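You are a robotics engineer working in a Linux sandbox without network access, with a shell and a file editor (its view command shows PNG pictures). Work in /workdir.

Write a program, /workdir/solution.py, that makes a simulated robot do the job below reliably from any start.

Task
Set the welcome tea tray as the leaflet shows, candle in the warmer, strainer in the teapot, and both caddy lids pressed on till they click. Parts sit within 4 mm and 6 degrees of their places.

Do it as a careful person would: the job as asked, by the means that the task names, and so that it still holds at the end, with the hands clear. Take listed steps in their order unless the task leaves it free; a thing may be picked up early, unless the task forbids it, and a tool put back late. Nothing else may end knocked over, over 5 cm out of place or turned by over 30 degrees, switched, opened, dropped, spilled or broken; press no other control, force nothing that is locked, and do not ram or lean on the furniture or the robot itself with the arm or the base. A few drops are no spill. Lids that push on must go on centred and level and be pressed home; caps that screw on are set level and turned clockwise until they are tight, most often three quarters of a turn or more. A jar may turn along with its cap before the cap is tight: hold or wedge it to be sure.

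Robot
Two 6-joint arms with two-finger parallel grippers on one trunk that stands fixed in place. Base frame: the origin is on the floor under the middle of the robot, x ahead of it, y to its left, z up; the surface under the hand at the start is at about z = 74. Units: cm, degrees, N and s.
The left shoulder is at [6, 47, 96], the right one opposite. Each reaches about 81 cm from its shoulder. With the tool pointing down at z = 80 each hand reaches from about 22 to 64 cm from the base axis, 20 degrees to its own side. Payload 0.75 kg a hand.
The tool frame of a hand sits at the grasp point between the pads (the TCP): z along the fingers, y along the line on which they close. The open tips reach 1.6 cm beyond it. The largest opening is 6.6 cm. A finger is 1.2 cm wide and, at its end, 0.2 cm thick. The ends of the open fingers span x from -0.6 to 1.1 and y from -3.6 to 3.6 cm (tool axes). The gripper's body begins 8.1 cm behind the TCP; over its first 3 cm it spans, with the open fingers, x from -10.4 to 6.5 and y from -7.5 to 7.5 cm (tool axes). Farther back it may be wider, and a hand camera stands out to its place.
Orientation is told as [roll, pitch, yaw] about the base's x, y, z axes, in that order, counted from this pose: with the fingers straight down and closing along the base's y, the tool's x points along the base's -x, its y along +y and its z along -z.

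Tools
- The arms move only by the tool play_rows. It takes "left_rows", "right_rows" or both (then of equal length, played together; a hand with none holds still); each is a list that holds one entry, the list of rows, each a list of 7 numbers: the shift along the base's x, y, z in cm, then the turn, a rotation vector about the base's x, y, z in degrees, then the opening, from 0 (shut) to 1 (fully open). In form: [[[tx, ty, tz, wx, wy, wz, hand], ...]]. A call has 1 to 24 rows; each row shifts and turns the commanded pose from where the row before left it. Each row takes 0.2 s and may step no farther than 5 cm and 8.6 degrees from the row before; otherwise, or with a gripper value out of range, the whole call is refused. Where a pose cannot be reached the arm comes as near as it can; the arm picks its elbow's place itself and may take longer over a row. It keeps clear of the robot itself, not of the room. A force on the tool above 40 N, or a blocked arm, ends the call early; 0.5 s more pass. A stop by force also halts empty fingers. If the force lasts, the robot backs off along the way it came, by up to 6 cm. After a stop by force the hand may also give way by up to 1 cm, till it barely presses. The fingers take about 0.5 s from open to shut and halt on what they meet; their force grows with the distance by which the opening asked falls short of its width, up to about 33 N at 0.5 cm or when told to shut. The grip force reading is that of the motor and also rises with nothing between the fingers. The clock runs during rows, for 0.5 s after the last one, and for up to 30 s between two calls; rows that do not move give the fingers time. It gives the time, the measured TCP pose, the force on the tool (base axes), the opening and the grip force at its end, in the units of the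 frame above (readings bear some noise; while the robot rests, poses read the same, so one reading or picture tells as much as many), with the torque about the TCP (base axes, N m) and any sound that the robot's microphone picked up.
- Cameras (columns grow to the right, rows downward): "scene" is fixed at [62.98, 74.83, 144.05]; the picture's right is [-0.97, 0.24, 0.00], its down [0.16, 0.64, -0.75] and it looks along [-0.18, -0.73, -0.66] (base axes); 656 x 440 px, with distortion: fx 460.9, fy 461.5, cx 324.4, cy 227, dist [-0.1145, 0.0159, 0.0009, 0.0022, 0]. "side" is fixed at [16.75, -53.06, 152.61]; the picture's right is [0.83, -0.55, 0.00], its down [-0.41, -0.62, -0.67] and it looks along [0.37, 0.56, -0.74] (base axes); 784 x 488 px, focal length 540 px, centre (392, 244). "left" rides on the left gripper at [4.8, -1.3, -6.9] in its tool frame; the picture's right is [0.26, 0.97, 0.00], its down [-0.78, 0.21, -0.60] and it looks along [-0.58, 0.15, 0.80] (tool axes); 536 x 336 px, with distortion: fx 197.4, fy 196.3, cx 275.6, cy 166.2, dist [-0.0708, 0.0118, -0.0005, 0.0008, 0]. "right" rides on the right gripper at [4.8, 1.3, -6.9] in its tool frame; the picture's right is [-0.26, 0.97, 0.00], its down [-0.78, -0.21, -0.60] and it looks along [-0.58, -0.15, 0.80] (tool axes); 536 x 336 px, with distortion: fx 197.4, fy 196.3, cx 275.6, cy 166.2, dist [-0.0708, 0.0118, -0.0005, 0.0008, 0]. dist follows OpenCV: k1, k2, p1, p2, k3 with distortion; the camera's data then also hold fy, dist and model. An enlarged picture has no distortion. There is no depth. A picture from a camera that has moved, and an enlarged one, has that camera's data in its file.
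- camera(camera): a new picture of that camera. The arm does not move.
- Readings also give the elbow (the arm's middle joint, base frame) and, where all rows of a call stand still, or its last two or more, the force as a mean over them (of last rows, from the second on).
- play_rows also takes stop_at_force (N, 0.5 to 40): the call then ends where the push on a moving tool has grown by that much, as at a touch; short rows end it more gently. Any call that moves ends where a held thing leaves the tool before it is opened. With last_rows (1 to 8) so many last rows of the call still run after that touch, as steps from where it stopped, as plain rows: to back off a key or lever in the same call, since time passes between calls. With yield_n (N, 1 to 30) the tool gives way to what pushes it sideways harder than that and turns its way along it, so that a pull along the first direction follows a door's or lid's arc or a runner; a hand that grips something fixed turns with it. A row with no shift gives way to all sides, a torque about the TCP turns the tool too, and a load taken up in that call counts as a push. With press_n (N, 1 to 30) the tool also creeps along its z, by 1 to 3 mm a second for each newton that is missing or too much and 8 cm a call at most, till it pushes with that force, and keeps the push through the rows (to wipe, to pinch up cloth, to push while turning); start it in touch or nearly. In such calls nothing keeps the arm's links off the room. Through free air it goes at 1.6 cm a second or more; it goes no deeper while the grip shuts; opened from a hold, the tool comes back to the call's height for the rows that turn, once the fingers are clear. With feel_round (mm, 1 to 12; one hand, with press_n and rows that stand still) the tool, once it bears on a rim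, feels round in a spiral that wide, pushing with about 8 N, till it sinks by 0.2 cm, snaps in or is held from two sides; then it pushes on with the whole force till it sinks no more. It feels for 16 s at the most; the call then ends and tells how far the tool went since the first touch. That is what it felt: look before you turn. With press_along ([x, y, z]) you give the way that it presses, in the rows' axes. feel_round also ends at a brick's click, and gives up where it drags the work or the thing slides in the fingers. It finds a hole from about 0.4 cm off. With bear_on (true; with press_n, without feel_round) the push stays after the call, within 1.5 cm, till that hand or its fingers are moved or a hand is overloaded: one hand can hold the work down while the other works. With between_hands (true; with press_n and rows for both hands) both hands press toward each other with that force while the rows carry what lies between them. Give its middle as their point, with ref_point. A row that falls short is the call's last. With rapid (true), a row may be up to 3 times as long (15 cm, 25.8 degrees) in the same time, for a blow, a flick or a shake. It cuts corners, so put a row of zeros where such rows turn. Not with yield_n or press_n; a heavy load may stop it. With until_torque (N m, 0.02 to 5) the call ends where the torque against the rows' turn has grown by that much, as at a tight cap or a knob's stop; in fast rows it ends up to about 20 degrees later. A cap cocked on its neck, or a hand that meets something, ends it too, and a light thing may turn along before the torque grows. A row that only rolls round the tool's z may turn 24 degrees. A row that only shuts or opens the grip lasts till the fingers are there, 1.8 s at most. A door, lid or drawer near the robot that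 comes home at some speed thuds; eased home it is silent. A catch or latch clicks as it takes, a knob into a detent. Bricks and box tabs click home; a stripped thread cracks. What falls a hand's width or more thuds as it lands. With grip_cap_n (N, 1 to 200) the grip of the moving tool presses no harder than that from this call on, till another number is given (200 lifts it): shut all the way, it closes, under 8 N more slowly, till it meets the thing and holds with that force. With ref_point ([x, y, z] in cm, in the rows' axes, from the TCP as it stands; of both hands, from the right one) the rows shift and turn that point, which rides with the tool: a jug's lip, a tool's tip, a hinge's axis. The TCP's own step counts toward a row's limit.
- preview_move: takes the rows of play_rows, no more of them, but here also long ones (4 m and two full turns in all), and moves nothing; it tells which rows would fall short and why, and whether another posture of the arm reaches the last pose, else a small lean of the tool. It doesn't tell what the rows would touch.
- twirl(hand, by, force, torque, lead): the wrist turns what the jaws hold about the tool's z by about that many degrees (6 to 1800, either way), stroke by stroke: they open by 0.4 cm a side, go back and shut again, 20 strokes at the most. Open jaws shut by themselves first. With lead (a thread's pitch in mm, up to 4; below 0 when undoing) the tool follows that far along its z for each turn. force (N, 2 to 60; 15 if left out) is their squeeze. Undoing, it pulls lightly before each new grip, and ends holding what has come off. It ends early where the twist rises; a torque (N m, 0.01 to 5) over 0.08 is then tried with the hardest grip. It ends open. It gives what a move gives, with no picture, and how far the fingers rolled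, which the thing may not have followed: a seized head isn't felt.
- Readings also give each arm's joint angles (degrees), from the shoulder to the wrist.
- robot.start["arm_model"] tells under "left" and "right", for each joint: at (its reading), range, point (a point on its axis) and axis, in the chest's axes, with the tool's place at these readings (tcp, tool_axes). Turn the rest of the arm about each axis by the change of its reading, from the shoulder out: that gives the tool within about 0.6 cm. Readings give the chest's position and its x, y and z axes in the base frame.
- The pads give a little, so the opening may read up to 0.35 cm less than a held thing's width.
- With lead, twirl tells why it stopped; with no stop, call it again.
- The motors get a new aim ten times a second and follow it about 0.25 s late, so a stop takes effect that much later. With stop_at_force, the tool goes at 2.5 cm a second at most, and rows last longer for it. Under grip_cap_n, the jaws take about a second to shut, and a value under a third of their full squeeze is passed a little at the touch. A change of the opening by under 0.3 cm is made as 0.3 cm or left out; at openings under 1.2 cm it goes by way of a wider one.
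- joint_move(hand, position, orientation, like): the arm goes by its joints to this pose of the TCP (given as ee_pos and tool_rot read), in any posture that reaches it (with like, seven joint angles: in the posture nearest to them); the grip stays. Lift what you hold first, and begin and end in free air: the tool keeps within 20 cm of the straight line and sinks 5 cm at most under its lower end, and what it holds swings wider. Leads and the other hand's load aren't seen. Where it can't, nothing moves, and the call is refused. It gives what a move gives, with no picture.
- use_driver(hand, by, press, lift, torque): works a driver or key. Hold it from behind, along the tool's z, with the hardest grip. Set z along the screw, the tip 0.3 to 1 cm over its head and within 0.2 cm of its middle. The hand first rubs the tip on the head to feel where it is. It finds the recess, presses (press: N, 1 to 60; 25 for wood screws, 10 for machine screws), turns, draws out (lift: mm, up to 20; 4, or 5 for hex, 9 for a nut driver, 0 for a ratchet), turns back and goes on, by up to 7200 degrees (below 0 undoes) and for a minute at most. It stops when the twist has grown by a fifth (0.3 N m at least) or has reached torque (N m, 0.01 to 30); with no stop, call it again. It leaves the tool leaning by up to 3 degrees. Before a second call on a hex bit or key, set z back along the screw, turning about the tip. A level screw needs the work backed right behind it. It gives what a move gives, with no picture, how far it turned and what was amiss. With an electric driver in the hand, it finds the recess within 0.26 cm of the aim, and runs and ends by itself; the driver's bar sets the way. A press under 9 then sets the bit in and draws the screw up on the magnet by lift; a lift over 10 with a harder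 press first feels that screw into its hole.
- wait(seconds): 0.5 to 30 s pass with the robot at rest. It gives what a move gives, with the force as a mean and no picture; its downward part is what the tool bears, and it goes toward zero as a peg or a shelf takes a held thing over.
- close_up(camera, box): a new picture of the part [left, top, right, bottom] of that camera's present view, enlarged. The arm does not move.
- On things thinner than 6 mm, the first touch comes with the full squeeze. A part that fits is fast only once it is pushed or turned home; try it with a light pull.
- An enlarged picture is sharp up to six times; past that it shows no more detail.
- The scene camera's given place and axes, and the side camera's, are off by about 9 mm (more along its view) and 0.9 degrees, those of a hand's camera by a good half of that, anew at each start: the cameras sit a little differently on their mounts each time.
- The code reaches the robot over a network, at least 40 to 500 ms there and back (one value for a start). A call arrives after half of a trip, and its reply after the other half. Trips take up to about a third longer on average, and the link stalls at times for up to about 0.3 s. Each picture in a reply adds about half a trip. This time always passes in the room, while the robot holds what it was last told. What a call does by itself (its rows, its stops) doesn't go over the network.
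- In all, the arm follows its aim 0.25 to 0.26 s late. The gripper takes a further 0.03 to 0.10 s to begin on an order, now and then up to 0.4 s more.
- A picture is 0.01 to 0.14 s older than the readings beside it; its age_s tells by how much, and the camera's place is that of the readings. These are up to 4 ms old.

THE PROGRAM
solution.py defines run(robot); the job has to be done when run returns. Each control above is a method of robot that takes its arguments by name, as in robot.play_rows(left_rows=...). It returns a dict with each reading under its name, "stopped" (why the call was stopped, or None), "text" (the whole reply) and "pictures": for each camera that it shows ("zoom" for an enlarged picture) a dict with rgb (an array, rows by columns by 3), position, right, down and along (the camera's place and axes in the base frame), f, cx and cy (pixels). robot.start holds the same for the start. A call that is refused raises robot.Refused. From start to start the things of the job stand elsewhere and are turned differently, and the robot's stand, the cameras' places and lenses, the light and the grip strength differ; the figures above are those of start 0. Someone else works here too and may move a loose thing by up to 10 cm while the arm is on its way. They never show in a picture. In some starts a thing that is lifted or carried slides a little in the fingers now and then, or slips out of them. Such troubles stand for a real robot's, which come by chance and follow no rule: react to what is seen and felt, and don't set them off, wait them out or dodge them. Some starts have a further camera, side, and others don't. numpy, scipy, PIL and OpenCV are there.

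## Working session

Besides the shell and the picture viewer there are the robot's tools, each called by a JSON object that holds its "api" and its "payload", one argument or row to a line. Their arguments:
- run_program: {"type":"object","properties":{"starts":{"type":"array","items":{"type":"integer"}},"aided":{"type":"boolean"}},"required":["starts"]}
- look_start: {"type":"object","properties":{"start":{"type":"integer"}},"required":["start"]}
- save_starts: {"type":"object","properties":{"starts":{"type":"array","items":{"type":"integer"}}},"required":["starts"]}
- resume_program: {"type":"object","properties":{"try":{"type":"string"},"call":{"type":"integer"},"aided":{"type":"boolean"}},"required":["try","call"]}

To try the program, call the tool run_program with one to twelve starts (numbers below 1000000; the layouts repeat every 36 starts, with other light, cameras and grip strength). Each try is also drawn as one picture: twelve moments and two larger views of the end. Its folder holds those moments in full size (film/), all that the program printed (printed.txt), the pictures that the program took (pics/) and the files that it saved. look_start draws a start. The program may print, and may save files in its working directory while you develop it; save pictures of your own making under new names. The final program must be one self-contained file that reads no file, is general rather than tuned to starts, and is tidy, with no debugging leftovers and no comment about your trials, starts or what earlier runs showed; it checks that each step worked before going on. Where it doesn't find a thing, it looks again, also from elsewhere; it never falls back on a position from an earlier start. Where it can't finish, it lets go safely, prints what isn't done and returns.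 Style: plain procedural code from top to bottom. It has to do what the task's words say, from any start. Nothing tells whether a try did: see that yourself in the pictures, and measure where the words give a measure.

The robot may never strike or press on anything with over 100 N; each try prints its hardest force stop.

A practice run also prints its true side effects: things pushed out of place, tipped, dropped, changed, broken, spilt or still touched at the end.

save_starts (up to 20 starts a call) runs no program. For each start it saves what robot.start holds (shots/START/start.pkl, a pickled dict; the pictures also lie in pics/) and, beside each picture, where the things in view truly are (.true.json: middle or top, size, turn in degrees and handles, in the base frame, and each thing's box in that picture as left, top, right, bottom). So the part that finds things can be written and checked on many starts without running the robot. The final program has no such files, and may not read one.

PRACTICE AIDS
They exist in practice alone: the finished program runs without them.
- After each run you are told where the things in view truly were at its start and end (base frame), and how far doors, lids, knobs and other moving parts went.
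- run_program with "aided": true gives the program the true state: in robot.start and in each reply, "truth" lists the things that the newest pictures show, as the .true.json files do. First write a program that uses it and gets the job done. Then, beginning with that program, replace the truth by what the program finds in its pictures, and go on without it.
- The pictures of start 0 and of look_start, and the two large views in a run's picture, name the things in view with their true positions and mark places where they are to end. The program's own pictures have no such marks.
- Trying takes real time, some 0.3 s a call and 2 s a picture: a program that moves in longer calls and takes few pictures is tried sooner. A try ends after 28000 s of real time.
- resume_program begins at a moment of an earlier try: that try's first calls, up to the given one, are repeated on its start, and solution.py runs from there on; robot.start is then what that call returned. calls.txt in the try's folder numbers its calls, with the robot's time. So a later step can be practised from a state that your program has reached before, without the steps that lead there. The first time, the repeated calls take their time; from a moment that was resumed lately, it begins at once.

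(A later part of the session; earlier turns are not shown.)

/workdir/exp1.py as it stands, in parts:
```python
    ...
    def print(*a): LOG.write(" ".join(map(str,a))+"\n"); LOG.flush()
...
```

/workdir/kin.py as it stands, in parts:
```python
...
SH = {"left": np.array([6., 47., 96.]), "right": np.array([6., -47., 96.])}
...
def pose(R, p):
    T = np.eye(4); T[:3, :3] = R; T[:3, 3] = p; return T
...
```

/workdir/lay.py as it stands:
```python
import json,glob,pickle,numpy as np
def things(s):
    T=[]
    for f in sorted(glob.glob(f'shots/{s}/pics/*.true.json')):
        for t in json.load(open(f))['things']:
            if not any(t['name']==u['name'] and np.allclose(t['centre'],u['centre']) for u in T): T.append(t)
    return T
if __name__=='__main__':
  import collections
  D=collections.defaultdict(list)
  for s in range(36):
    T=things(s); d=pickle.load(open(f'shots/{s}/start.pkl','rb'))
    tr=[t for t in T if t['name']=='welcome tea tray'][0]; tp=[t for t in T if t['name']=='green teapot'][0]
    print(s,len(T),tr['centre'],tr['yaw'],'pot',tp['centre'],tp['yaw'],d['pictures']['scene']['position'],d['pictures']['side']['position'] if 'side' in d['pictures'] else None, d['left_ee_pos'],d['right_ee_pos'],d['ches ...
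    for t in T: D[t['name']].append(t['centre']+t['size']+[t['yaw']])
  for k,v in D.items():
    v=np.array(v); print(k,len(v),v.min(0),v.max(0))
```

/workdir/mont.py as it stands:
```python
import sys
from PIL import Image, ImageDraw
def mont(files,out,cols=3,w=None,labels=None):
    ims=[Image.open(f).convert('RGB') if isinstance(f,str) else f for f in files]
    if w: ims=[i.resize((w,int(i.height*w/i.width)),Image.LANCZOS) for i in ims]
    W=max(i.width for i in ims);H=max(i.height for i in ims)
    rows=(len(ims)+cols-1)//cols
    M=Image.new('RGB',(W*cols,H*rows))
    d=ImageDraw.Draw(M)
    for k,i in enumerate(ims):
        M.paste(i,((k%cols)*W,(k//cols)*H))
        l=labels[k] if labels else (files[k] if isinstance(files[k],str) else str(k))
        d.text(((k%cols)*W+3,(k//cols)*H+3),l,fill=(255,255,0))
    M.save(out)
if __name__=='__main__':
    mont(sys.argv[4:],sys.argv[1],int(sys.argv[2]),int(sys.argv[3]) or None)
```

{"api": "run_program", "payload": {
  "starts": [0,2,7,40],
  "aided": true
}}

```text
start 0: the program ran to its end; ended at 90 s after 88 calls; force stops 0; side effects: none; picture: runs/007_start0/film.png
truly, at the start (base frame, cm): welcome tea tray middle [55.1, 6.9, 75.0], turned -85.0 degrees; teapot warmer middle [37.6, 32.6, 76.1], turned 144.0 degrees; warmer candle middle [34.7, 22.6, 74.8], turned -84.0 degrees; steel warmer ring middle [52.0, 32.1, 74.8], turned -78.0 degrees; green teapot middle [64.3, 32.5, 77.7], turned 90.0 degrees; tea strainer middle [36.6, 8.8, 76.5], turned 107.0 degrees; teapot lid middle [49.5, -15.2, 75.5], turned 125.0 degrees; white tea cup middle [74.3, -20.4, 76.6], turned -106.0 degrees; white tea cup middle [70.8, -31.0, 76.6], turned 100.0 degrees; milk portion middle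 [52.4, -29.4, 75.2], turned -109.0 degrees; milk portion middle [50.0, -23.0, 75.2], turned 27.0 degrees; green tea caddy middle [42.1, -23.4, 77.0], turned -92.0 degrees; red tea caddy middle [38.0, -16.4, 77.0], turned 148.0 degrees; caddy lid middle [43.1, -30.6, 74.8], turned -140.0 degrees; caddy lid middle [59.6, -16.1, 74.8], turned -30.0 degrees; thin red candle middle [44.3, -39.0, 77.9], turned 90.0 degrees
truly, at the end (base frame, cm): welcome tea tray middle [55.1, 6.9, 75.0], turned -85.0 degrees; teapot warmer middle [37.6, 32.6, 76.1], turned 144.0 degrees; warmer candle middle [34.7, 22.6, 74.8], turned -84.0 degrees; steel warmer ring middle [52.0, 32.1, 74.8], turned -78.0 degrees; green teapot middle [64.3, 32.5, 77.7], turned 90.0 degrees; tea strainer middle [36.6, 8.8, 76.5], turned 107.0 degrees; teapot lid middle [49.5, -15.2, 75.5], turned 125.0 degrees; white tea cup middle [74.3, -20.4, 76.6], turned -106.0 degrees; white tea cup middle [70.8, -31.0, 76.6], turned 100.0 degrees; milk portion middle [52.4, -29.4, 75.2], turned -109.0 degrees; milk portion middle [50.0, -23.0, 75.2], turned 27.0 degrees; green tea caddy middle [42.1, -23.4, 77.0], turned -92.0 degrees; red tea caddy middle [38.0, -16.4, 77.0], turned 148.0 degrees; caddy lid middle [43.1, -30.6, 74.8], turned -140.0 degrees; caddy lid middle [59.6, -16.1, 74.8], turned -30.0 degrees; thin red candle middle [44.3, -39.0, 77.9], turned 90.0 degrees

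start 2: the program ran to its end; ended at 66 s after 88 calls; force stops 0; side effects: none; picture: runs/007_start2/film.png
truly, at the start (base frame, cm): welcome tea tray middle [52.5, 2.0, 75.0], turned -95.0 degrees; teapot warmer middle [33.7, 21.7, 76.1], turned 98.0 degrees; warmer candle middle [36.9, -1.3, 74.8], turned 175.0 degrees; steel warmer ring middle [46.8, 29.8, 74.8], turned 125.0 degrees; green teapot middle [59.6, 27.2, 77.7], turned 88.0 degrees; tea strainer middle [35.2, 9.2, 76.5], turned 81.0 degrees; teapot lid middle [34.7, -11.5, 75.5], turned -110.0 degrees; white tea cup middle [53.2, -22.0, 76.6], turned -172.0 degrees; white tea cup middle [66.2, -36.0, 76.6], turned 135.0 degrees; milk portion middle [35.2, -19.1, 75.2], turned 97.0 degrees; milk portion middle [72.0, -21.7, 75.2], turned 93.0 degrees; green tea caddy middle [46.9, -29.9, 77.0], turned -53.0 degrees; red tea caddy middle [38.4, -37.9, 77.0], turned -169.0 degrees; caddy lid middle [44.6, -18.0, 74.8], turned 3.0 degrees; caddy lid middle [32.0, -29.2, 74.8], turned -150.0 degrees; thin red candle middle [39.3, -44.0, 77.9], turned 90.0 degrees
truly, at the end (base frame, cm): welcome tea tray middle [52.5, 2.0, 75.0], turned -95.0 degrees; teapot warmer middle [33.7, 21.7, 76.1], turned 98.0 degrees; warmer candle middle [36.9, -1.3, 74.8], turned 175.0 degrees; steel warmer ring middle [46.8, 29.8, 74.8], turned 125.0 degrees; green teapot middle [59.6, 27.2, 77.7], turned 88.0 degrees; tea strainer middle [35.2, 9.2, 76.5], turned 81.0 degrees; teapot lid middle [34.7, -11.5, 75.5], turned -110.0 degrees; white tea cup middle [53.2, -22.0, 76.6], turned -172.0 degrees; white tea cup middle [66.2, -36.0, 76.6], turned 135.0 degrees; milk portion middle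 [35.2, -19.1, 75.2], turned 97.0 degrees; milk portion middle [72.0, -21.7, 75.2], turned 93.0 degrees; green tea caddy middle [46.9, -29.9, 77.0], turned -53.0 degrees; red tea caddy middle [38.4, -37.9, 77.0], turned -169.0 degrees; caddy lid middle [44.6, -18.0, 74.8], turned 3.0 degrees; caddy lid middle [32.0, -29.2, 74.8], turned -150.0 degrees; leaf sprig middle [46.3, 42.0, 76.4], turned -84.0 degrees

start 7: the program ran to its end; ended at 65 s after 88 calls; force stops 0; side effects: none; picture: runs/007_start7/film.png
truly, at the start (base frame, cm): welcome tea tray middle [50.7, 1.1, 75.0], turned -86.0 degrees; teapot warmer middle [34.7, 26.2, 76.1], turned 14.0 degrees; warmer candle middle [32.5, 11.9, 74.8], turned -139.0 degrees; steel warmer ring middle [47.9, 26.2, 74.8], turned 105.0 degrees; green teapot middle [62.8, 26.8, 77.7], turned 96.0 degrees; tea strainer middle [30.8, 4.2, 76.5], turned 88.0 degrees; teapot lid middle [34.9, -4.5, 75.5], turned 7.0 degrees; white tea cup middle [57.1, -26.4, 76.6], turned -4.0 degrees; white tea cup middle [64.5, -35.0, 76.6], turned -24.0 degrees; milk portion middle [32.8, -26.1, 75.2], turned 141.0 degrees; milk portion middle [28.0, -4.1, 75.2], turned -52.0 degrees; green tea caddy middle [31.8, -15.5, 77.0], turned -17.0 degrees; red tea caddy middle [45.0, -22.0, 77.0], turned -176.0 degrees; caddy lid middle [39.5, -34.7, 74.8], turned 87.0 degrees; caddy lid middle [52.2, -35.1, 74.8], turned -83.0 degrees; thin red candle middle [39.3, -44.0, 77.9], turned 90.0 degrees
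truly, at the end (base frame, cm): welcome tea tray middle [50.7, 1.1, 75.0], turned -86.0 degrees; teapot warmer middle [34.7, 26.2, 76.1], turned 14.0 degrees; warmer candle middle [32.5, 11.9, 74.8], turned -139.0 degrees; steel warmer ring middle [47.9, 26.2, 74.8], turned 105.0 degrees; green teapot middle [62.8, 26.8, 77.7], turned 96.0 degrees; tea strainer middle [30.8, 4.2, 76.5], turned 88.0 degrees; teapot lid middle [34.9, -4.5, 75.5], turned 7.0 degrees; white tea cup middle [57.1, -26.4, 76.6], turned -4.0 degrees; white tea cup middle [64.5, -35.0, 76.6], turned -24.0 degrees; milk portion middle [32.8, -26.1, 75.2], turned 141.0 degrees; milk portion middle [28.0, -4.1, 75.2], turned -52.0 degrees; green tea caddy middle [31.8, -15.5, 77.0], turned -17.0 degrees; red tea caddy middle [45.0, -22.0, 77.0], turned -176.0 degrees; caddy lid middle [39.5, -34.7, 74.8], turned 87.0 degrees; caddy lid middle [52.2, -35.1, 74.8], turned -83.0 degrees; leaf sprig middle [46.3, 42.0, 76.4], turned -84.0 degrees

start 40: the program ran to its end; ended at 81 s after 88 calls; force stops 0; side effects: none; picture: runs/007_start40/film.png
truly, at the start (base frame, cm): welcome tea tray middle [51.2, -1.4, 75.0], turned -90.0 degrees; teapot warmer middle [30.2, 22.0, 76.1], turned 144.0 degrees; warmer candle middle [35.9, 7.6, 74.8], turned 33.0 degrees; steel warmer ring middle [44.3, 22.2, 74.8], turned 169.0 degrees; green teapot middle [59.3, 22.5, 77.7], turned 90.0 degrees; tea strainer middle [33.2, -2.0, 76.5], turned 96.0 degrees; teapot lid middle [36.5, -9.7, 75.5], turned 88.0 degrees; white tea cup middle [52.0, -26.2, 76.6], turned 46.0 degrees; white tea cup middle [49.5, -41.0, 76.6], turned 73.0 degrees; milk portion middle [32.0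, -19.9, 75.2], turned -88.0 degrees; milk portion middle [30.6, -35.6, 75.2], turned 152.0 degrees; green tea caddy middle [60.4, -29.5, 77.0], turned -71.0 degrees; red tea caddy middle [38.4, -22.7, 77.0], turned -110.0 degrees; caddy lid middle [70.7, -35.6, 74.8], turned 66.0 degrees; caddy lid middle [39.6, -38.5, 74.8], turned -5.0 degrees; thin red candle middle [44.3, -49.0, 77.9], turned 90.0 degrees
truly, at the end (base frame, cm): welcome tea tray middle [51.2, -1.4, 75.0], turned -90.0 degrees; teapot warmer middle [30.2, 22.0, 76.1], turned 144.0 degrees; warmer candle middle [35.9, 7.6, 74.8], turned 33.0 degrees; steel warmer ring middle [44.3, 22.2, 74.8], turned 169.0 degrees; green teapot middle [59.3, 22.5, 77.7], turned 90.0 degrees; tea strainer middle [33.2, -2.0, 76.5], turned 96.0 degrees; teapot lid middle [36.5, -9.7, 75.5], turned 88.0 degrees; white tea cup middle [52.0, -26.2, 76.6], turned 46.0 degrees; white tea cup middle [49.5, -41.0, 76.6], turned 73.0 degrees; milk portion middle [32.0, -19.9, 75.2], turned -88.0 degrees; milk portion middle [30.6, -35.6, 75.2], turned 152.0 degrees; green tea caddy middle [60.4, -29.5, 77.0], turned -71.0 degrees; red tea caddy middle [38.4, -22.7, 77.0], turned -110.0 degrees; caddy lid middle [70.7, -35.6, 74.8], turned 66.0 degrees; caddy lid middle [39.6, -38.5, 74.8], turned -5.0 degrees; leaf sprig middle [46.3, 37.0, 76.4], turned -84.0 degrees
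```

```bash
cd /workdir; ls runs/007_start0; grep -h REAL runs/007*/log.txt; cat > /tmp/a.py <<'EOF'
import sys; sys.path.insert(0,'/workdir')
from kin import *
import json
np.set_printoptions(precision=2,suppress=True,linewidth=220,formatter={'float':lambda x:f'{x:5.2f}'})
for s in (0,):
  prev={}
  for l in open(f'runs/007_start{s}/log.txt'):
    if not l.startswith('MOVE'): continue
    d=json.loads(l[5:]); o=d['tag'].ljust(6)
    for h in SH:
        qc=np.array(d[h]['qc']); q=np.delete(d[h]['q'],2)
        sg=''.join('+' if v>.3 else '-' if v<-.3 else '.' for v in qc-prev.get(h,qc)); prev[h]=qc
        o+=f' {sg} {q-qc}'
    print(o,np.round(qc).astype(int))
EOF
python3 /tmp/a.py
```

```text
calls.txt
film
film.png
log.txt
pics
printed.txt
solution.py
REAL 181.46994733810425
REAL 147.21395444869995
REAL 173.996169090271
REAL 145.07002520561218
go0    ...... [ 0.27  0.37  1.08  0.10 -0.15  0.40] ...... [ 0.17  0.37  1.08  0.00 -0.05  0.20] [36 13 85  0 82  0]
go1    -++.-. [ 0.13  0.48  0.32  0.00  0.20  0.00] -++.-. [-0.27  0.68 -0.48  0.10  0.60 -0.30] [27 24 87  0 58  0]
wig1   -+-+-- [ 0.13  0.48  1.42 -0.20 -0.30  0.30] -+-+-- [-0.07  0.68  0.72  0.00  0.40  0.10] [25 27 84  2 56 -2]
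back1  +-+-++ [-0.07  2.18 -0.08  0.20 -0.10 -0.40] +-+-++ [-0.17  1.88  0.32  0.10 -0.50 -0.50] [27 24 87  0 58  0]
rest1  ...... [-0.07  2.08 -0.08  0.10  0.20 -0.20] ...... [-0.17  1.78  0.42  0.10 -0.50 -0.40] [27 24 87  0 58  0]
wig1   +-+-++ [ 0.04  2.28 -0.78  0.40  0.30 -0.40] +-+-++ [-0.17  2.08 -0.38  0.20  0.20 -0.50] [29 22 91 -2 60  2]
back1  -+-+-- [ 0.23  0.78  0.82 -0.20 -0.00  0.30] -+-+-- [-0.17  0.48  0.52  0.00  0.70  0.10] [27 24 87  0 58  0]
rest1  ...... [ 0.23  0.88  0.62 -0.10 -0.00  0.30] ...... [-0.17  0.58  0.42  0.10  0.70  0.00] [27 24 87  0 58  0]
go2    ++-.-. [-0.40  0.74  1.20  0.30  0.06 -0.40] ++-.-. [-0.20  1.24 -0.20  0.10  0.96 -0.20] [31 37 65  0 53  0]
wig2   ++--+- [-0.10  0.64  1.00  0.10  0.06  0.50] ++--+- [-0.20  1.04  0.20  0.50  0.26  0.00] [33 39 62 -2 55 -2]
back2  --++-+ [ 0.10  2.14  0.30 -0.30  0.16 -0.30] --++-+ [ 0.10  2.64 -0.30 -0.20  0.36 -0.10] [31 37 65  0 53  0]
rest2  ...... [ 0.10  2.04  0.40 -0.10 -0.04 -0.30] ...... [ 0.10  2.54 -0.30 -0.20  0.36 -0.10] [31 37 65  0 53  0]
wig2   --++-+ [-0.00  2.14  0.20 -0.30  0.16 -0.50] --++-+ [ 0.10  2.34 -0.30 -0.20  0.56 -0.20] [29 34 69  2 51  2]
back2  ++--+- [-0.10  0.64  0.90  0.10  0.36  0.10] ++--+- [-0.10  0.54  1.50  0.20 -0.54  0.30] [31 37 65  0 53  0]
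rest2  ...... [-0.10  0.74  0.60  0.10  0.46  0.10] ...... [-0.10  0.54  1.30  0.00 -0.24  0.30] [31 37 65  0 53  0]
go3    +-+.+. [-0.43  1.74  0.10  0.20 -0.24 -0.20] +-+.+. [ 0.17  2.14  0.10 -0.20 -0.74  0.10] [48 24 92  0 64  0]
wig3   -+--++ [-0.03  0.44  1.00  0.30 -0.34 -0.50] -+--++ [ 0.17  0.24  1.70  0.40 -0.64 -0.50] [46 26 88 -2 66  2]
back3  +-++-- [-0.13  2.04  0.00 -0.20 -0.04  0.10] +-++-- [ 0.07  1.94  0.10 -0.20 -0.04  0.60] [48 24 92  0 64  0]
rest3  ...... [-0.13  1.94  0.10 -0.10 -0.04  0.10] ...... [ 0.07  1.84  0.20 -0.10 -0.14  0.50] [48 24 92  0 64  0]
wig3   +-++-- [ 0.07  1.64  0.50 -0.20 -0.34  0.40] +-++-- [-0.13  1.94  0.40 -0.10 -0.44  0.30] [50 21 95  2 62 -2]
back3  -+--++ [ 0.27  0.34  1.30  0.10 -0.44 -0.20] -+--++ [-0.03  0.34  1.30  0.10 -0.34 -0.60] [48 24 92  0 64  0]
rest3  ...... [ 0.27  0.34  1.20  0.10 -0.44 -0.20] ...... [-0.03  0.44  1.20  0.00 -0.24 -0.60] [48 24 92  0 64  0]
go4    -+-.++ [ 0.02  0.25  1.38  0.00 -0.23 -0.80] -+-.++ [ 0.32  0.85  0.48  0.00  0.07 -0.30] [38 33 76  0 71 50]
go5    .....- [ 0.02  0.85  0.38  0.00 -0.23  0.30] .....- [ 0.22  0.95  0.38 -0.20  0.07  0.50] [ 38  33  76   0  71 -60]
go6    -++.-+ [ 0.04  0.68 -0.18  0.20  1.00 -0.80] -++.-+ [ 0.04  0.58  0.22  0.00  0.30 -0.80] [27 34 81  0 29  0]
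wig6   -+-+++ [ 0.04  0.58  1.12  0.20 -0.30 -0.80] -+-+++ [-0.07  0.58  1.12  0.10  0.20 -0.70] [25 37 78  2 31  2]
back6  +-+--- [-0.07  2.18  0.32  0.40 -0.10 -0.10] +-+--- [-0.07  2.38 -0.18  0.00  0.50  0.30] [27 34 81  0 29  0]
rest6  ...... [-0.07  2.08  0.32  0.40 -0.10 -0.10] ...... [-0.07  2.18  0.22 -0.20  0.00  0.30] [27 34 81  0 29  0]
wig6   +-+--- [-0.07  1.98  0.12  0.30  0.20  0.30] +-+--- [ 0.04  2.18  0.02  0.10  0.50  0.40] [29 32 85 -2 27 -2]
back6  -+-+++ [ 0.13  0.38  1.22  0.00 -0.10 -0.60] -+-+++ [ 0.04  0.38  1.42  0.00 -0.20 -0.50] [27 34 81  0 29  0]
rest6  ...... [ 0.13  0.48  1.12  0.10  0.10 -0.40] ...... [ 0.04  0.38  1.32  0.10 -0.20 -0.30] [27 34 81  0 29  0]
go7    +--++- [-0.29  2.43  0.29 -0.38  0.16  0.48] +--++- [-0.19  2.23  1.49 -0.28 -0.64  0.18] [ 33  31  69   9  61 -26]
go8    -++--+ [ 0.07  0.58 -0.20  0.70  0.92 -1.40] -++--+ [ 0.07  0.38  0.10 -0.10  1.02 -0.20] [24 39 77  0 15  0]
wig8   ++-+-- [-0.03  0.28  1.50 -0.60  0.42  0.50] ++-+-- [-0.13  0.38  1.30 -0.40  0.72  0.50] [26 41 73  2 13 -2]
back8  --+-++ [ 0.27  2.18  0.20 -1.40  0.22  1.50] --+-++ [-0.13  2.58 -0.30  1.50  0.12 -1.40] [24 39 77  0 15  0]
rest8  ...... [ 0.27  2.18  0.20 -2.10  0.22  2.10] ...... [-0.13  2.58 -0.20  1.50  0.22 -1.40] [24 39 77  0 15  0]
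wig8   --+-++ [ 0.47  2.08  0.40 -0.70 -0.18  1.00] --+-++ [ 0.07  2.38 -0.10  0.40  0.02 -0.50] [22 36 80 -2 17  2]
back8  ++-+-- [ 0.17  0.08  2.10 -0.60 -0.18  0.70] ++-+-- [ 0.27  0.48  1.20 -0.80  0.42  0.80] [24 39 77  0 15  0]
rest8  ...... [ 0.17  0.08  2.00 -0.50 -0.18  0.70] ...... [ 0.27  0.58  1.10 -0.40  0.32  0.60] [24 39 77  0 15  0]
go9    +-+.+. [-0.38  1.60 -0.42  0.00  0.23 -0.20] +-+.+. [-0.58  1.70 -0.12  0.10 -0.27 -0.50] [ 28  10 113   0  57   0]
go10   ++-.++ [-0.32  0.33  1.40  0.10 -0.33 -0.40] ++-.++ [-0.12  0.23  1.60  0.10 -0.73 -0.50] [ 34  26  72   0  82 150]
go11   ++-.+- [-0.35  0.44  1.13  0.10 -0.37  0.40] ++-.+- [-0.35  0.64  0.84  0.10 -0.07  0.20] [37 33 61  0 96  0]
```

```bash
cd /workdir; ls runs/007_start0/pics/*.png | head -60 | xargs -n1 basename | tr '\n' ' '; P=runs/007_start0/pics; python3 mont.py /tmp/m.png 3 0 $P/001_left.png $P/003_left.png $P/009_left.png $P/015_left.png $P/025_left.png $P/033_left.png $P/002_right.png $P/010_right.png $P/034_right.png
```

```text
000_left.png 000_right.png 000_scene.png 000_side.png 004_left.png 005_right.png 008_left.png 009_right.png 013_left.png 014_right.png 019_left.png 020_right.png 023_left.png 024_right.png 028_left.png 029_right.png 034_left.png 035_right.png 038_left.png 039_right.png 043_left.png 044_right.png 049_left.png 050_right.png 053_left.png 054_right.png 056_left.png 057_right.png 060_left.png 061_right.png 066_left.png 067_right.png 072_left.png 073_right.png 075_left.png 076_right.png 079_left.png 080_right.png 084_left.png 085_right.png 090_left.png 091_right.png 094_left.png 095_right.png 098_left.png 099_right.png 102_left.png 103_right.png Traceback (most recent call last):
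  File "/workdir/mont.py", line 16, in <module>
    mont(sys.argv[4:],sys.argv[1],int(sys.argv[2]),int(sys.argv[3]) or None)
    ~~~~^^^^^^^^^^^^^^^^^^^^^^^^^^^^^^^^^^^^^^^^^^^^^^^^^^^^^^^^^^^^^^^^^^^^
  File "/workdir/mont.py", line 4, in mont
    ims=[Image.open(f).convert('RGB') if isinstance(f,str) else f for f in files]
         ~~~~~~~~~~^^^
    fp = builtins.open(filename, "rb")
FileNotFoundError: [Errno 2] No such file or directory: 'runs/007_start0/pics/001_left.png'
```

View /tmp/m.png

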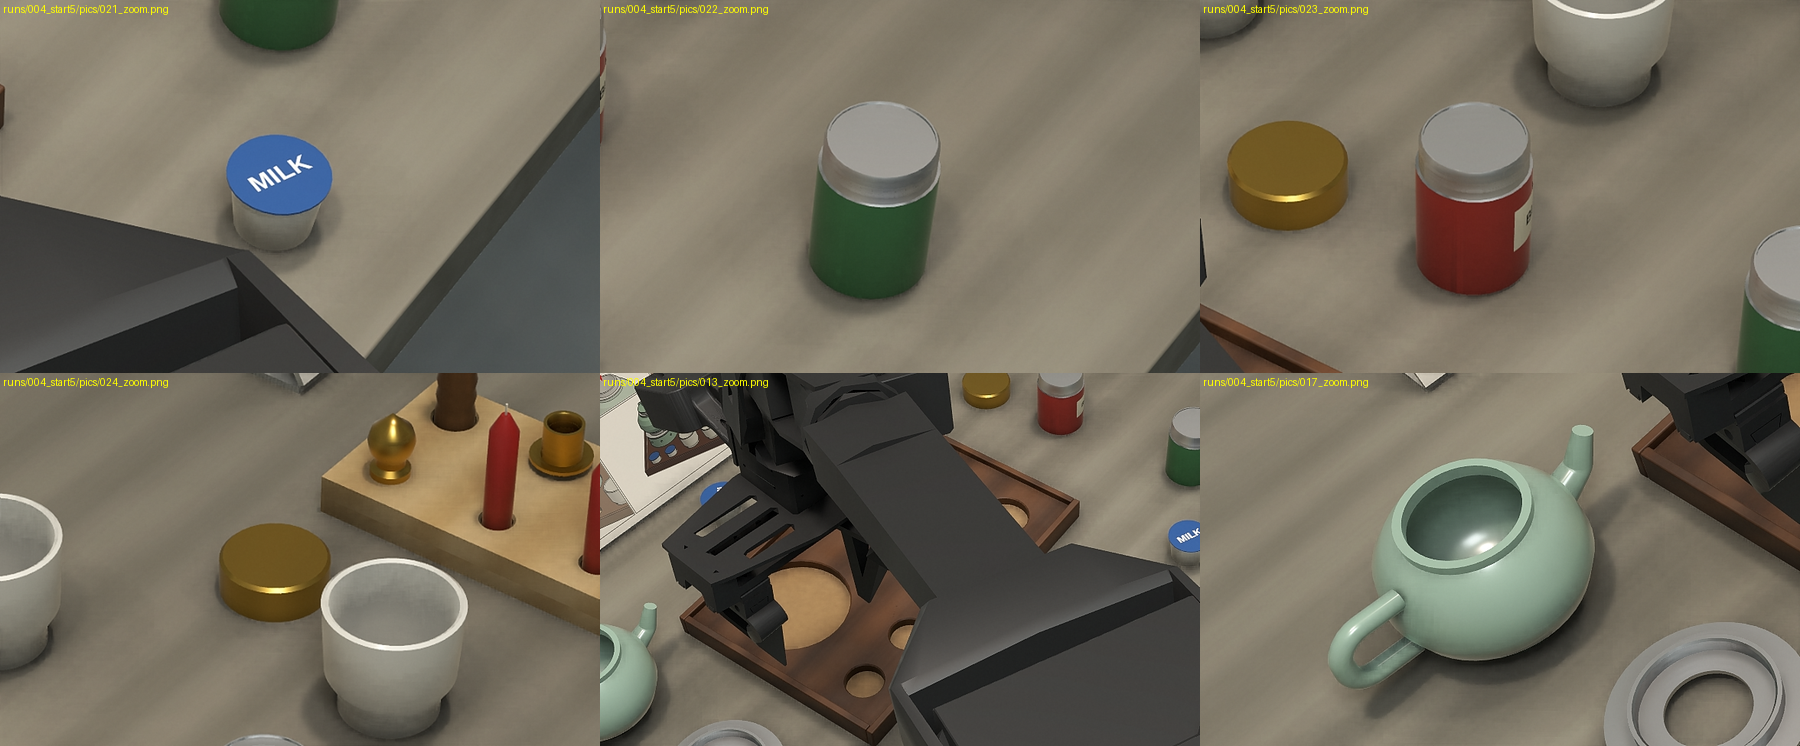

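```bash
cd /workdir; P=runs/007_start0/pics; python3 mont.py /tmp/m.png 3 0 $P/004_left.png $P/008_left.png $P/023_left.png $P/038_left.png $P/060_left.png $P/079_left.png $P/005_right.png $P/024_right.png $P/099_right.png
```

```text
(no output)
```

View /tmp/m.png

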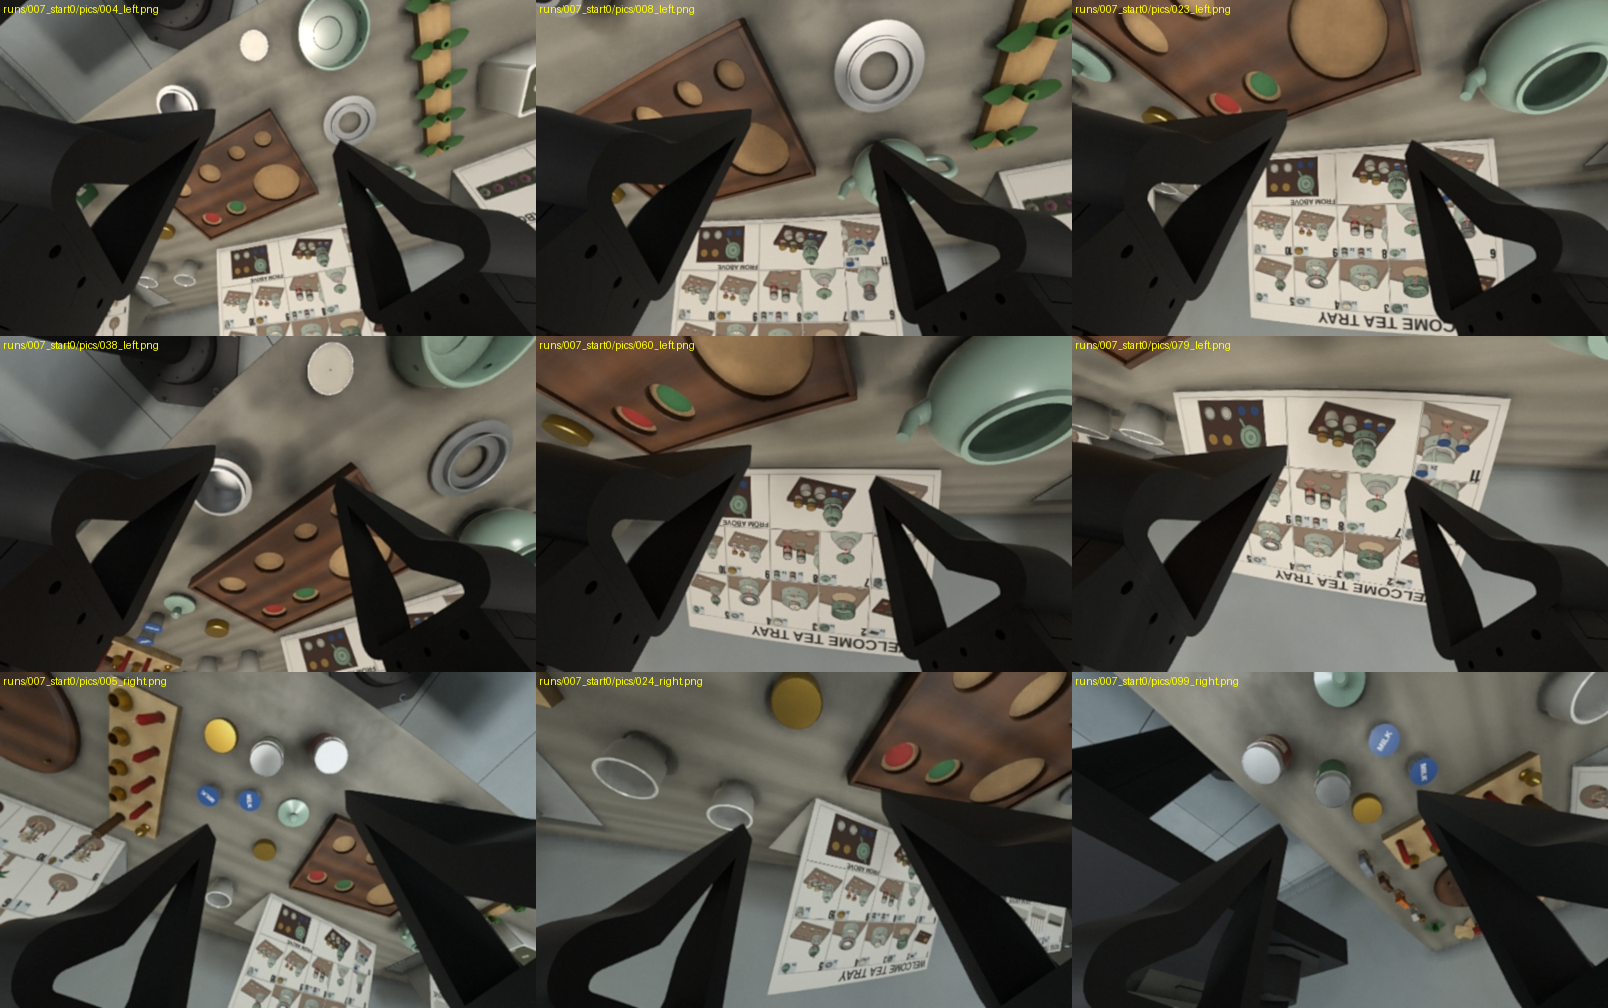

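```bash
cd /workdir; cat > geo_fit.py <<'EOF'
import json,cv2,numpy as np,glob
from kin import *
from lay import things
np.set_printoptions(precision=3,suppress=True,linewidth=200)
def load(path):
    d=json.load(open(path[:-4]+'.json')); d['rgb']=cv2.imread(path)[:,:,::-1].copy()
    d['T']=pose(np.array([d['right'],d['down'],d['along']]).T,d['position']); return d
def proj(v,P):
    c=(P-v['T'][:3,3])@v['T'][:3,:3]; x,y=c[...,0]/c[...,2],c[...,1]/c[...,2]
    if 'dist' in v:
        k1,k2,p1,p2,k3=v['dist']; r2=x*x+y*y; k=1+r2*(k1+r2*(k2+r2*k3))
        x,y=x*k+2*p1*x*y+p2*(r2+2*x*x),y*k+p1*(r2+2*y*y)+2*p2*x*y
    return np.stack([v['cx']+v['f']*x,v['cy']+v.get('fy',v['f'])*y],-1)
def back(v,uv,z):
    d=v['T'][:3,:3]@np.array([(uv[0]-v['cx'])/v['f'],(uv[1]-v['cy'])/v['f'],1]); return v['T'][:3,3]+d*(z-v['T'][2,3])/d[2]
def samp(img,uv):
    s=uv.shape; u=uv.reshape(-1,s[-2],2).astype(np.float32)
    return cv2.remap(img,u[...,0],u[...,1],cv2.INTER_LINEAR,borderMode=cv2.BORDER_REPLICATE).reshape(*s[:-1],-1)
def grad(v):
    I=cv2.GaussianBlur(np.log(v['rgb'].astype(np.float32)+20),(0,0),0.8)
    return cv2.Sobel(I,-1,1,0)/8,cv2.Sobel(I,-1,0,1)/8
def circ(v,G,c,r,z,a):
    r=np.asarray(r)[...,None]; z=np.asarray(z)[...,None]
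    f=lambda a: proj(v,np.stack(np.broadcast_arrays(c[...,0,None]+r*np.cos(a),c[...,1,None]+r*np.sin(a),74+z),-1))
    u=f(a); t=f(a+.01)-u; t/=np.linalg.norm(t,axis=-1,keepdims=True)
    g=np.linalg.norm(samp(G[0],u)*t[...,1:]-samp(G[1],u)*t[...,:1],axis=-1)
    return (g/(g+0.04)).mean(-1)
if __name__=='__main__':
  A=np.linspace(0,2*np.pi,120,endpoint=False)
  tops={'warmer':(2,(4.2,4.2),(356,197)),'candle':(3,(1.88,1.6),(350,211)),'ring':(4,(4.6,0.9),(334,240)),'pot':(5,(3.0,7.4),(321,160)),'strainer':(6,(2.25,5.0),(356,175)),'lid':(7,(2.7,1.1),(348,233)),'cup':(8,(2.87,5.2),(339,160)),'milk':(9,(1.7,2.5),(352,193)),'caddy':(11,(2.08,6.0),(342,150)),'cap':(12,(2.3,1.6),(354,200))}
  ims=[]
  for k,(i,(r,z),uv) in tops.items():
    v=load(f'runs/004_start5/pics/{i:03d}_zoom.png'); G=grad(v); c=back(v,uv,74+z)[:2]
    for st in (0.04,0.01):
        g=np.arange(-8,9)*st; X,Y,Rr=np.meshgrid(g,g,g[4:-4],indexing='ij')
        S=circ(v,G,np.stack([X+c[0],Y+c[1]],-1),Rr+r,z,A); j=np.unravel_index(S.argmax(),S.shape); c=c+[X[j],Y[j]]; r+=Rr[j]
    rr,zz=np.meshgrid(np.arange(0.3,5.2,0.0125),np.arange(z+1.2 if k!='lid' else 3.6,-0.4,-0.0125))
    H=np.array([circ(v,G,c,rr[n],zz[n],A) for n in range(len(rr))])
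    from scipy.ndimage import maximum_filter
    pk=np.argwhere((H==maximum_filter(H,9))&(H>0.2)); pk=sorted(pk,key=lambda p:-H[tuple(p)])[:12]
    print(k,c,round(r,3),[(round(float(rr[tuple(p)]),2),round(float(zz[tuple(p)]),2),round(float(H[tuple(p)]),2)) for p in pk])
EOF
python3 geo_fit.py
```

```text
warmer [36.887 36.393] 4.27 [(4.64, 4.09, 0.83), (4.28, 4.2, 0.81), (4.54, 4.21, 0.72), (4.5, 3.85, 0.63), (1.98, 0.8, 0.62), (2.04, 0.27, 0.58), (1.98, 0.41, 0.55), (2.04, 0.66, 0.55), (4.39, 4.42, 0.55), (1.84, 0.61, 0.55), (4.4, 3.97, 0.53), (2.16, 0.47, 0.52)]
candle [36.163 25.495] 1.91 [(1.91, 1.6, 0.88), (2.44, 0.75, 0.46), (2.45, 0.6, 0.44), (1.9, 0.06, 0.44), (2.28, 0.57, 0.42), (2.1, 0.35, 0.41), (1.88, -0.19, 0.39), (2.06, 0.09, 0.39), (2.29, 0.39, 0.38), (2.15, 0.21, 0.38), (1.78, -0.35, 0.38), (2.06, 1.21, 0.38)]
ring [52.077 35.836] 4.64 [(2.0, 0.9, 0.92), (4.64, 0.9, 0.91), (3.23, 1.75, 0.91), (1.96, 0.77, 0.9), (3.11, 1.66, 0.81), (1.88, 0.59, 0.73), (3.34, 1.52, 0.71), (4.79, 0.61, 0.69), (3.26, 1.41, 0.68), (3.06, 1.04, 0.65), (3.33, 0.12, 0.65), (2.94, 0.82, 0.63)]
pot [64.318 36.984] 3.03 [(2.61, 7.4, 0.88), (3.03, 7.4, 0.83), (2.76, 6.35, 0.72), (2.64, 6.59, 0.71), (2.48, 7.03, 0.68), (3.13, 7.18, 0.66), (2.96, 6.76, 0.66), (2.84, 6.95, 0.63), (0.3, 2.41, 0.59), (4.81, 3.05, 0.58), (1.63, 4.31, 0.58), (0.43, 2.18, 0.56)]
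strainer [35.385 15.441] 2.2 [(2.2, 5.0, 0.92), (3.03, 4.16, 0.7), (2.34, 4.82, 0.68), (0.34, 0.77, 0.68), (0.46, 0.65, 0.66), (2.1, -0.39, 0.65), (0.3, 0.87, 0.64), (0.64, 0.44, 0.64), (1.94, -0.29, 0.63), (0.85, 0.27, 0.63), (1.8, -0.39, 0.63), (0.99, 0.05, 0.63)]
lid [35.012  5.927] 2.72 [(2.73, 1.1, 0.83), (0.8, 2.91, 0.7), (2.81, 0.95, 0.69), (0.5, 3.21, 0.68), (0.76, 1.6, 0.67), (0.3, 0.79, 0.56), (3.04, 0.72, 0.56), (0.46, 1.27, 0.54), (2.51, 0.05, 0.53), (0.3, 1.12, 0.52), (2.8, 0.37, 0.51), (2.65, -0.05, 0.5)]
cup [ 72.035 -17.568] 2.94 [(2.94, 5.2, 0.88), (2.61, 5.2, 0.86), (2.78, 5.35, 0.81), (2.79, 5.05, 0.73), (0.3, 3.21, 0.65), (2.15, 0.07, 0.48), (2.41, 4.77, 0.47), (2.55, 4.86, 0.47), (2.15, 4.57, 0.47), (2.05, -0.24, 0.47), (2.16, -0.1, 0.46), (2.3, -0.04, 0.46)]
milk [35.216 -3.874] 1.86 [(1.86, 2.5, 0.85), (0.36, 2.31, 0.84), (0.35, 2.49, 0.82), (0.33, 1.84, 0.82), (0.34, 2.11, 0.81), (0.38, 1.91, 0.81), (0.38, 2.72, 0.81), (0.38, 2.97, 0.79), (0.31, 3.15, 0.79), (0.39, 3.7, 0.64), (0.48, 3.64, 0.62), (0.48, 1.32, 0.6)]
caddy [ 54.222 -11.675] 2.02 [(2.03, 6.0, 0.77), (1.94, 5.87, 0.72), (2.21, -0.04, 0.6), (0.3, 3.16, 0.57), (2.21, 4.71, 0.55), (2.15, 4.64, 0.55), (0.38, 3.25, 0.53), (1.04, 3.75, 0.53), (0.5, 3.34, 0.51), (2.13, 5.72, 0.48), (0.69, 3.47, 0.47), (2.79, 5.21, 0.45)]
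cap [ 64.634 -27.059] 2.37 [(2.38, 1.6, 0.83), (0.3, 0.11, 0.81), (2.21, 1.76, 0.77), (2.36, 0.09, 0.57), (0.3, -0.15, 0.47), (0.3, 0.37, 0.47), (1.99, -0.26, 0.47), (1.85, -0.36, 0.46), (2.49, 2.01, 0.45), (2.71, 1.9, 0.43), (0.78, 0.44, 0.43), (3.38, 0.9, 0.43)]
```

```bash
cd /workdir; cat > /tmp/a.py <<'EOF'
import sys; sys.path.insert(0,'/workdir')
from geo_fit import *
v=load('runs/004_start5/pics/001_zoom.png')
c=np.array([55.6-0.35,13.0+0.1]); a=np.radians(-87); U=np.array([np.cos(a),np.sin(a)]); V=np.array([-U[1],U[0]])
S=40
uu,vv=np.meshgrid(np.arange(-16,16,1/S),np.arange(12,-12,-1/S))
P=np.concatenate([c+uu[...,None]*U+vv[...,None]*V,np.full(uu.shape+(1,),75.4)],-1)
im=samp(v['rgb'],proj(v,P)); im=np.clip((im/255.)**0.6*300,0,255).astype(np.uint8)
for k in range(-16,17,2): cv2.line(im,((k+16)*S,0),((k+16)*S,12),(255,255,0)); cv2.putText(im,str(k),((k+16)*S,26),0,.4,(255,255,0))
for k in range(-12,13,2): cv2.line(im,(0,(12-k)*S),(12,(12-k)*S),(255,255,0)); cv2.putText(im,str(k),(14,(12-k)*S),0,.4,(255,255,0))
cv2.imwrite('/tmp/a.png',im[:,:,::-1])
G=grad(v); A=np.linspace(0,2*np.pi,120,endpoint=False)
from scipy.ndimage import maximum_filter
for (u0,v0,r0) in [(-7.8,3.7,4.8),(3.2,5.1,2.4),(10.1,5.1,2.4),(2.2,-5.2,2.3),(9.9,-5.2,2.3),(-10.8,-6.3,1.6),(-5.05,-6.3,1.6)]:
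    g=np.arange(-0.7,0.7,0.025); X,Y=np.meshgrid(g,g,indexing='ij'); C=c+(u0+X)[...,None]*U+(v0+Y)[...,None]*V
    H=np.array([circ(v,G,C,r,1.4,A) for r in r0+np.arange(-.6,.4,.025)])
    pk=np.argwhere((H==maximum_filter(H,7))); pk=sorted(pk,key=lambda p:-H[tuple(p)])[:4]
    print([(round(u0+g[p[1]],2).item(),round(v0+g[p[2]],2).item(),round(r0-.6+.025*p[0],2).item(),round(float(H[tuple(p)]),2)) for p in pk])
d=v['T'][:3,3]-[*c,75]; print(d[:2]@U/d[2],d[:2]@V/d[2])
EOF
python3 /tmp/a.py
```

```text
[(-7.72, 3.8, 4.7, 0.84), (-8.05, 3.93, 4.45, 0.81), (-8.5, 4.38, 5.03, 0.51), (-8.32, 3.78, 5.15, 0.48)]
[(3.4, 4.95, 2.3, 0.84), (3.05, 5.2, 1.95, 0.82), (3.0, 4.88, 1.95, 0.81)]
[(10.45, 4.8, 2.28, 0.83), (10.1, 5.03, 1.95, 0.81), (10.02, 4.72, 1.92, 0.8)]
[(2.18, -5.35, 2.2, 0.86), (1.8, -5.12, 1.9, 0.84), (2.65, -5.6, 1.77, 0.61)]
[(10.05, -5.48, 2.2, 0.86), (9.65, -5.3, 1.9, 0.84), (10.58, -5.65, 1.7, 0.58), (9.35, -4.65, 2.38, 0.45)]
[(-10.75, -6.05, 1.58, 0.83), (-11.05, -5.85, 1.3, 0.8), (-11.1, -6.25, 1.32, 0.7), (-10.4, -6.4, 1.2, 0.62)]
[(-5.1, -6.17, 1.58, 0.86), (-5.48, -6.05, 1.32, 0.85), (-5.35, -6.75, 1.08, 0.64), (-5.2, -6.12, 1.05, 0.64)]
-0.887252037693014 0.2393223878796589
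```

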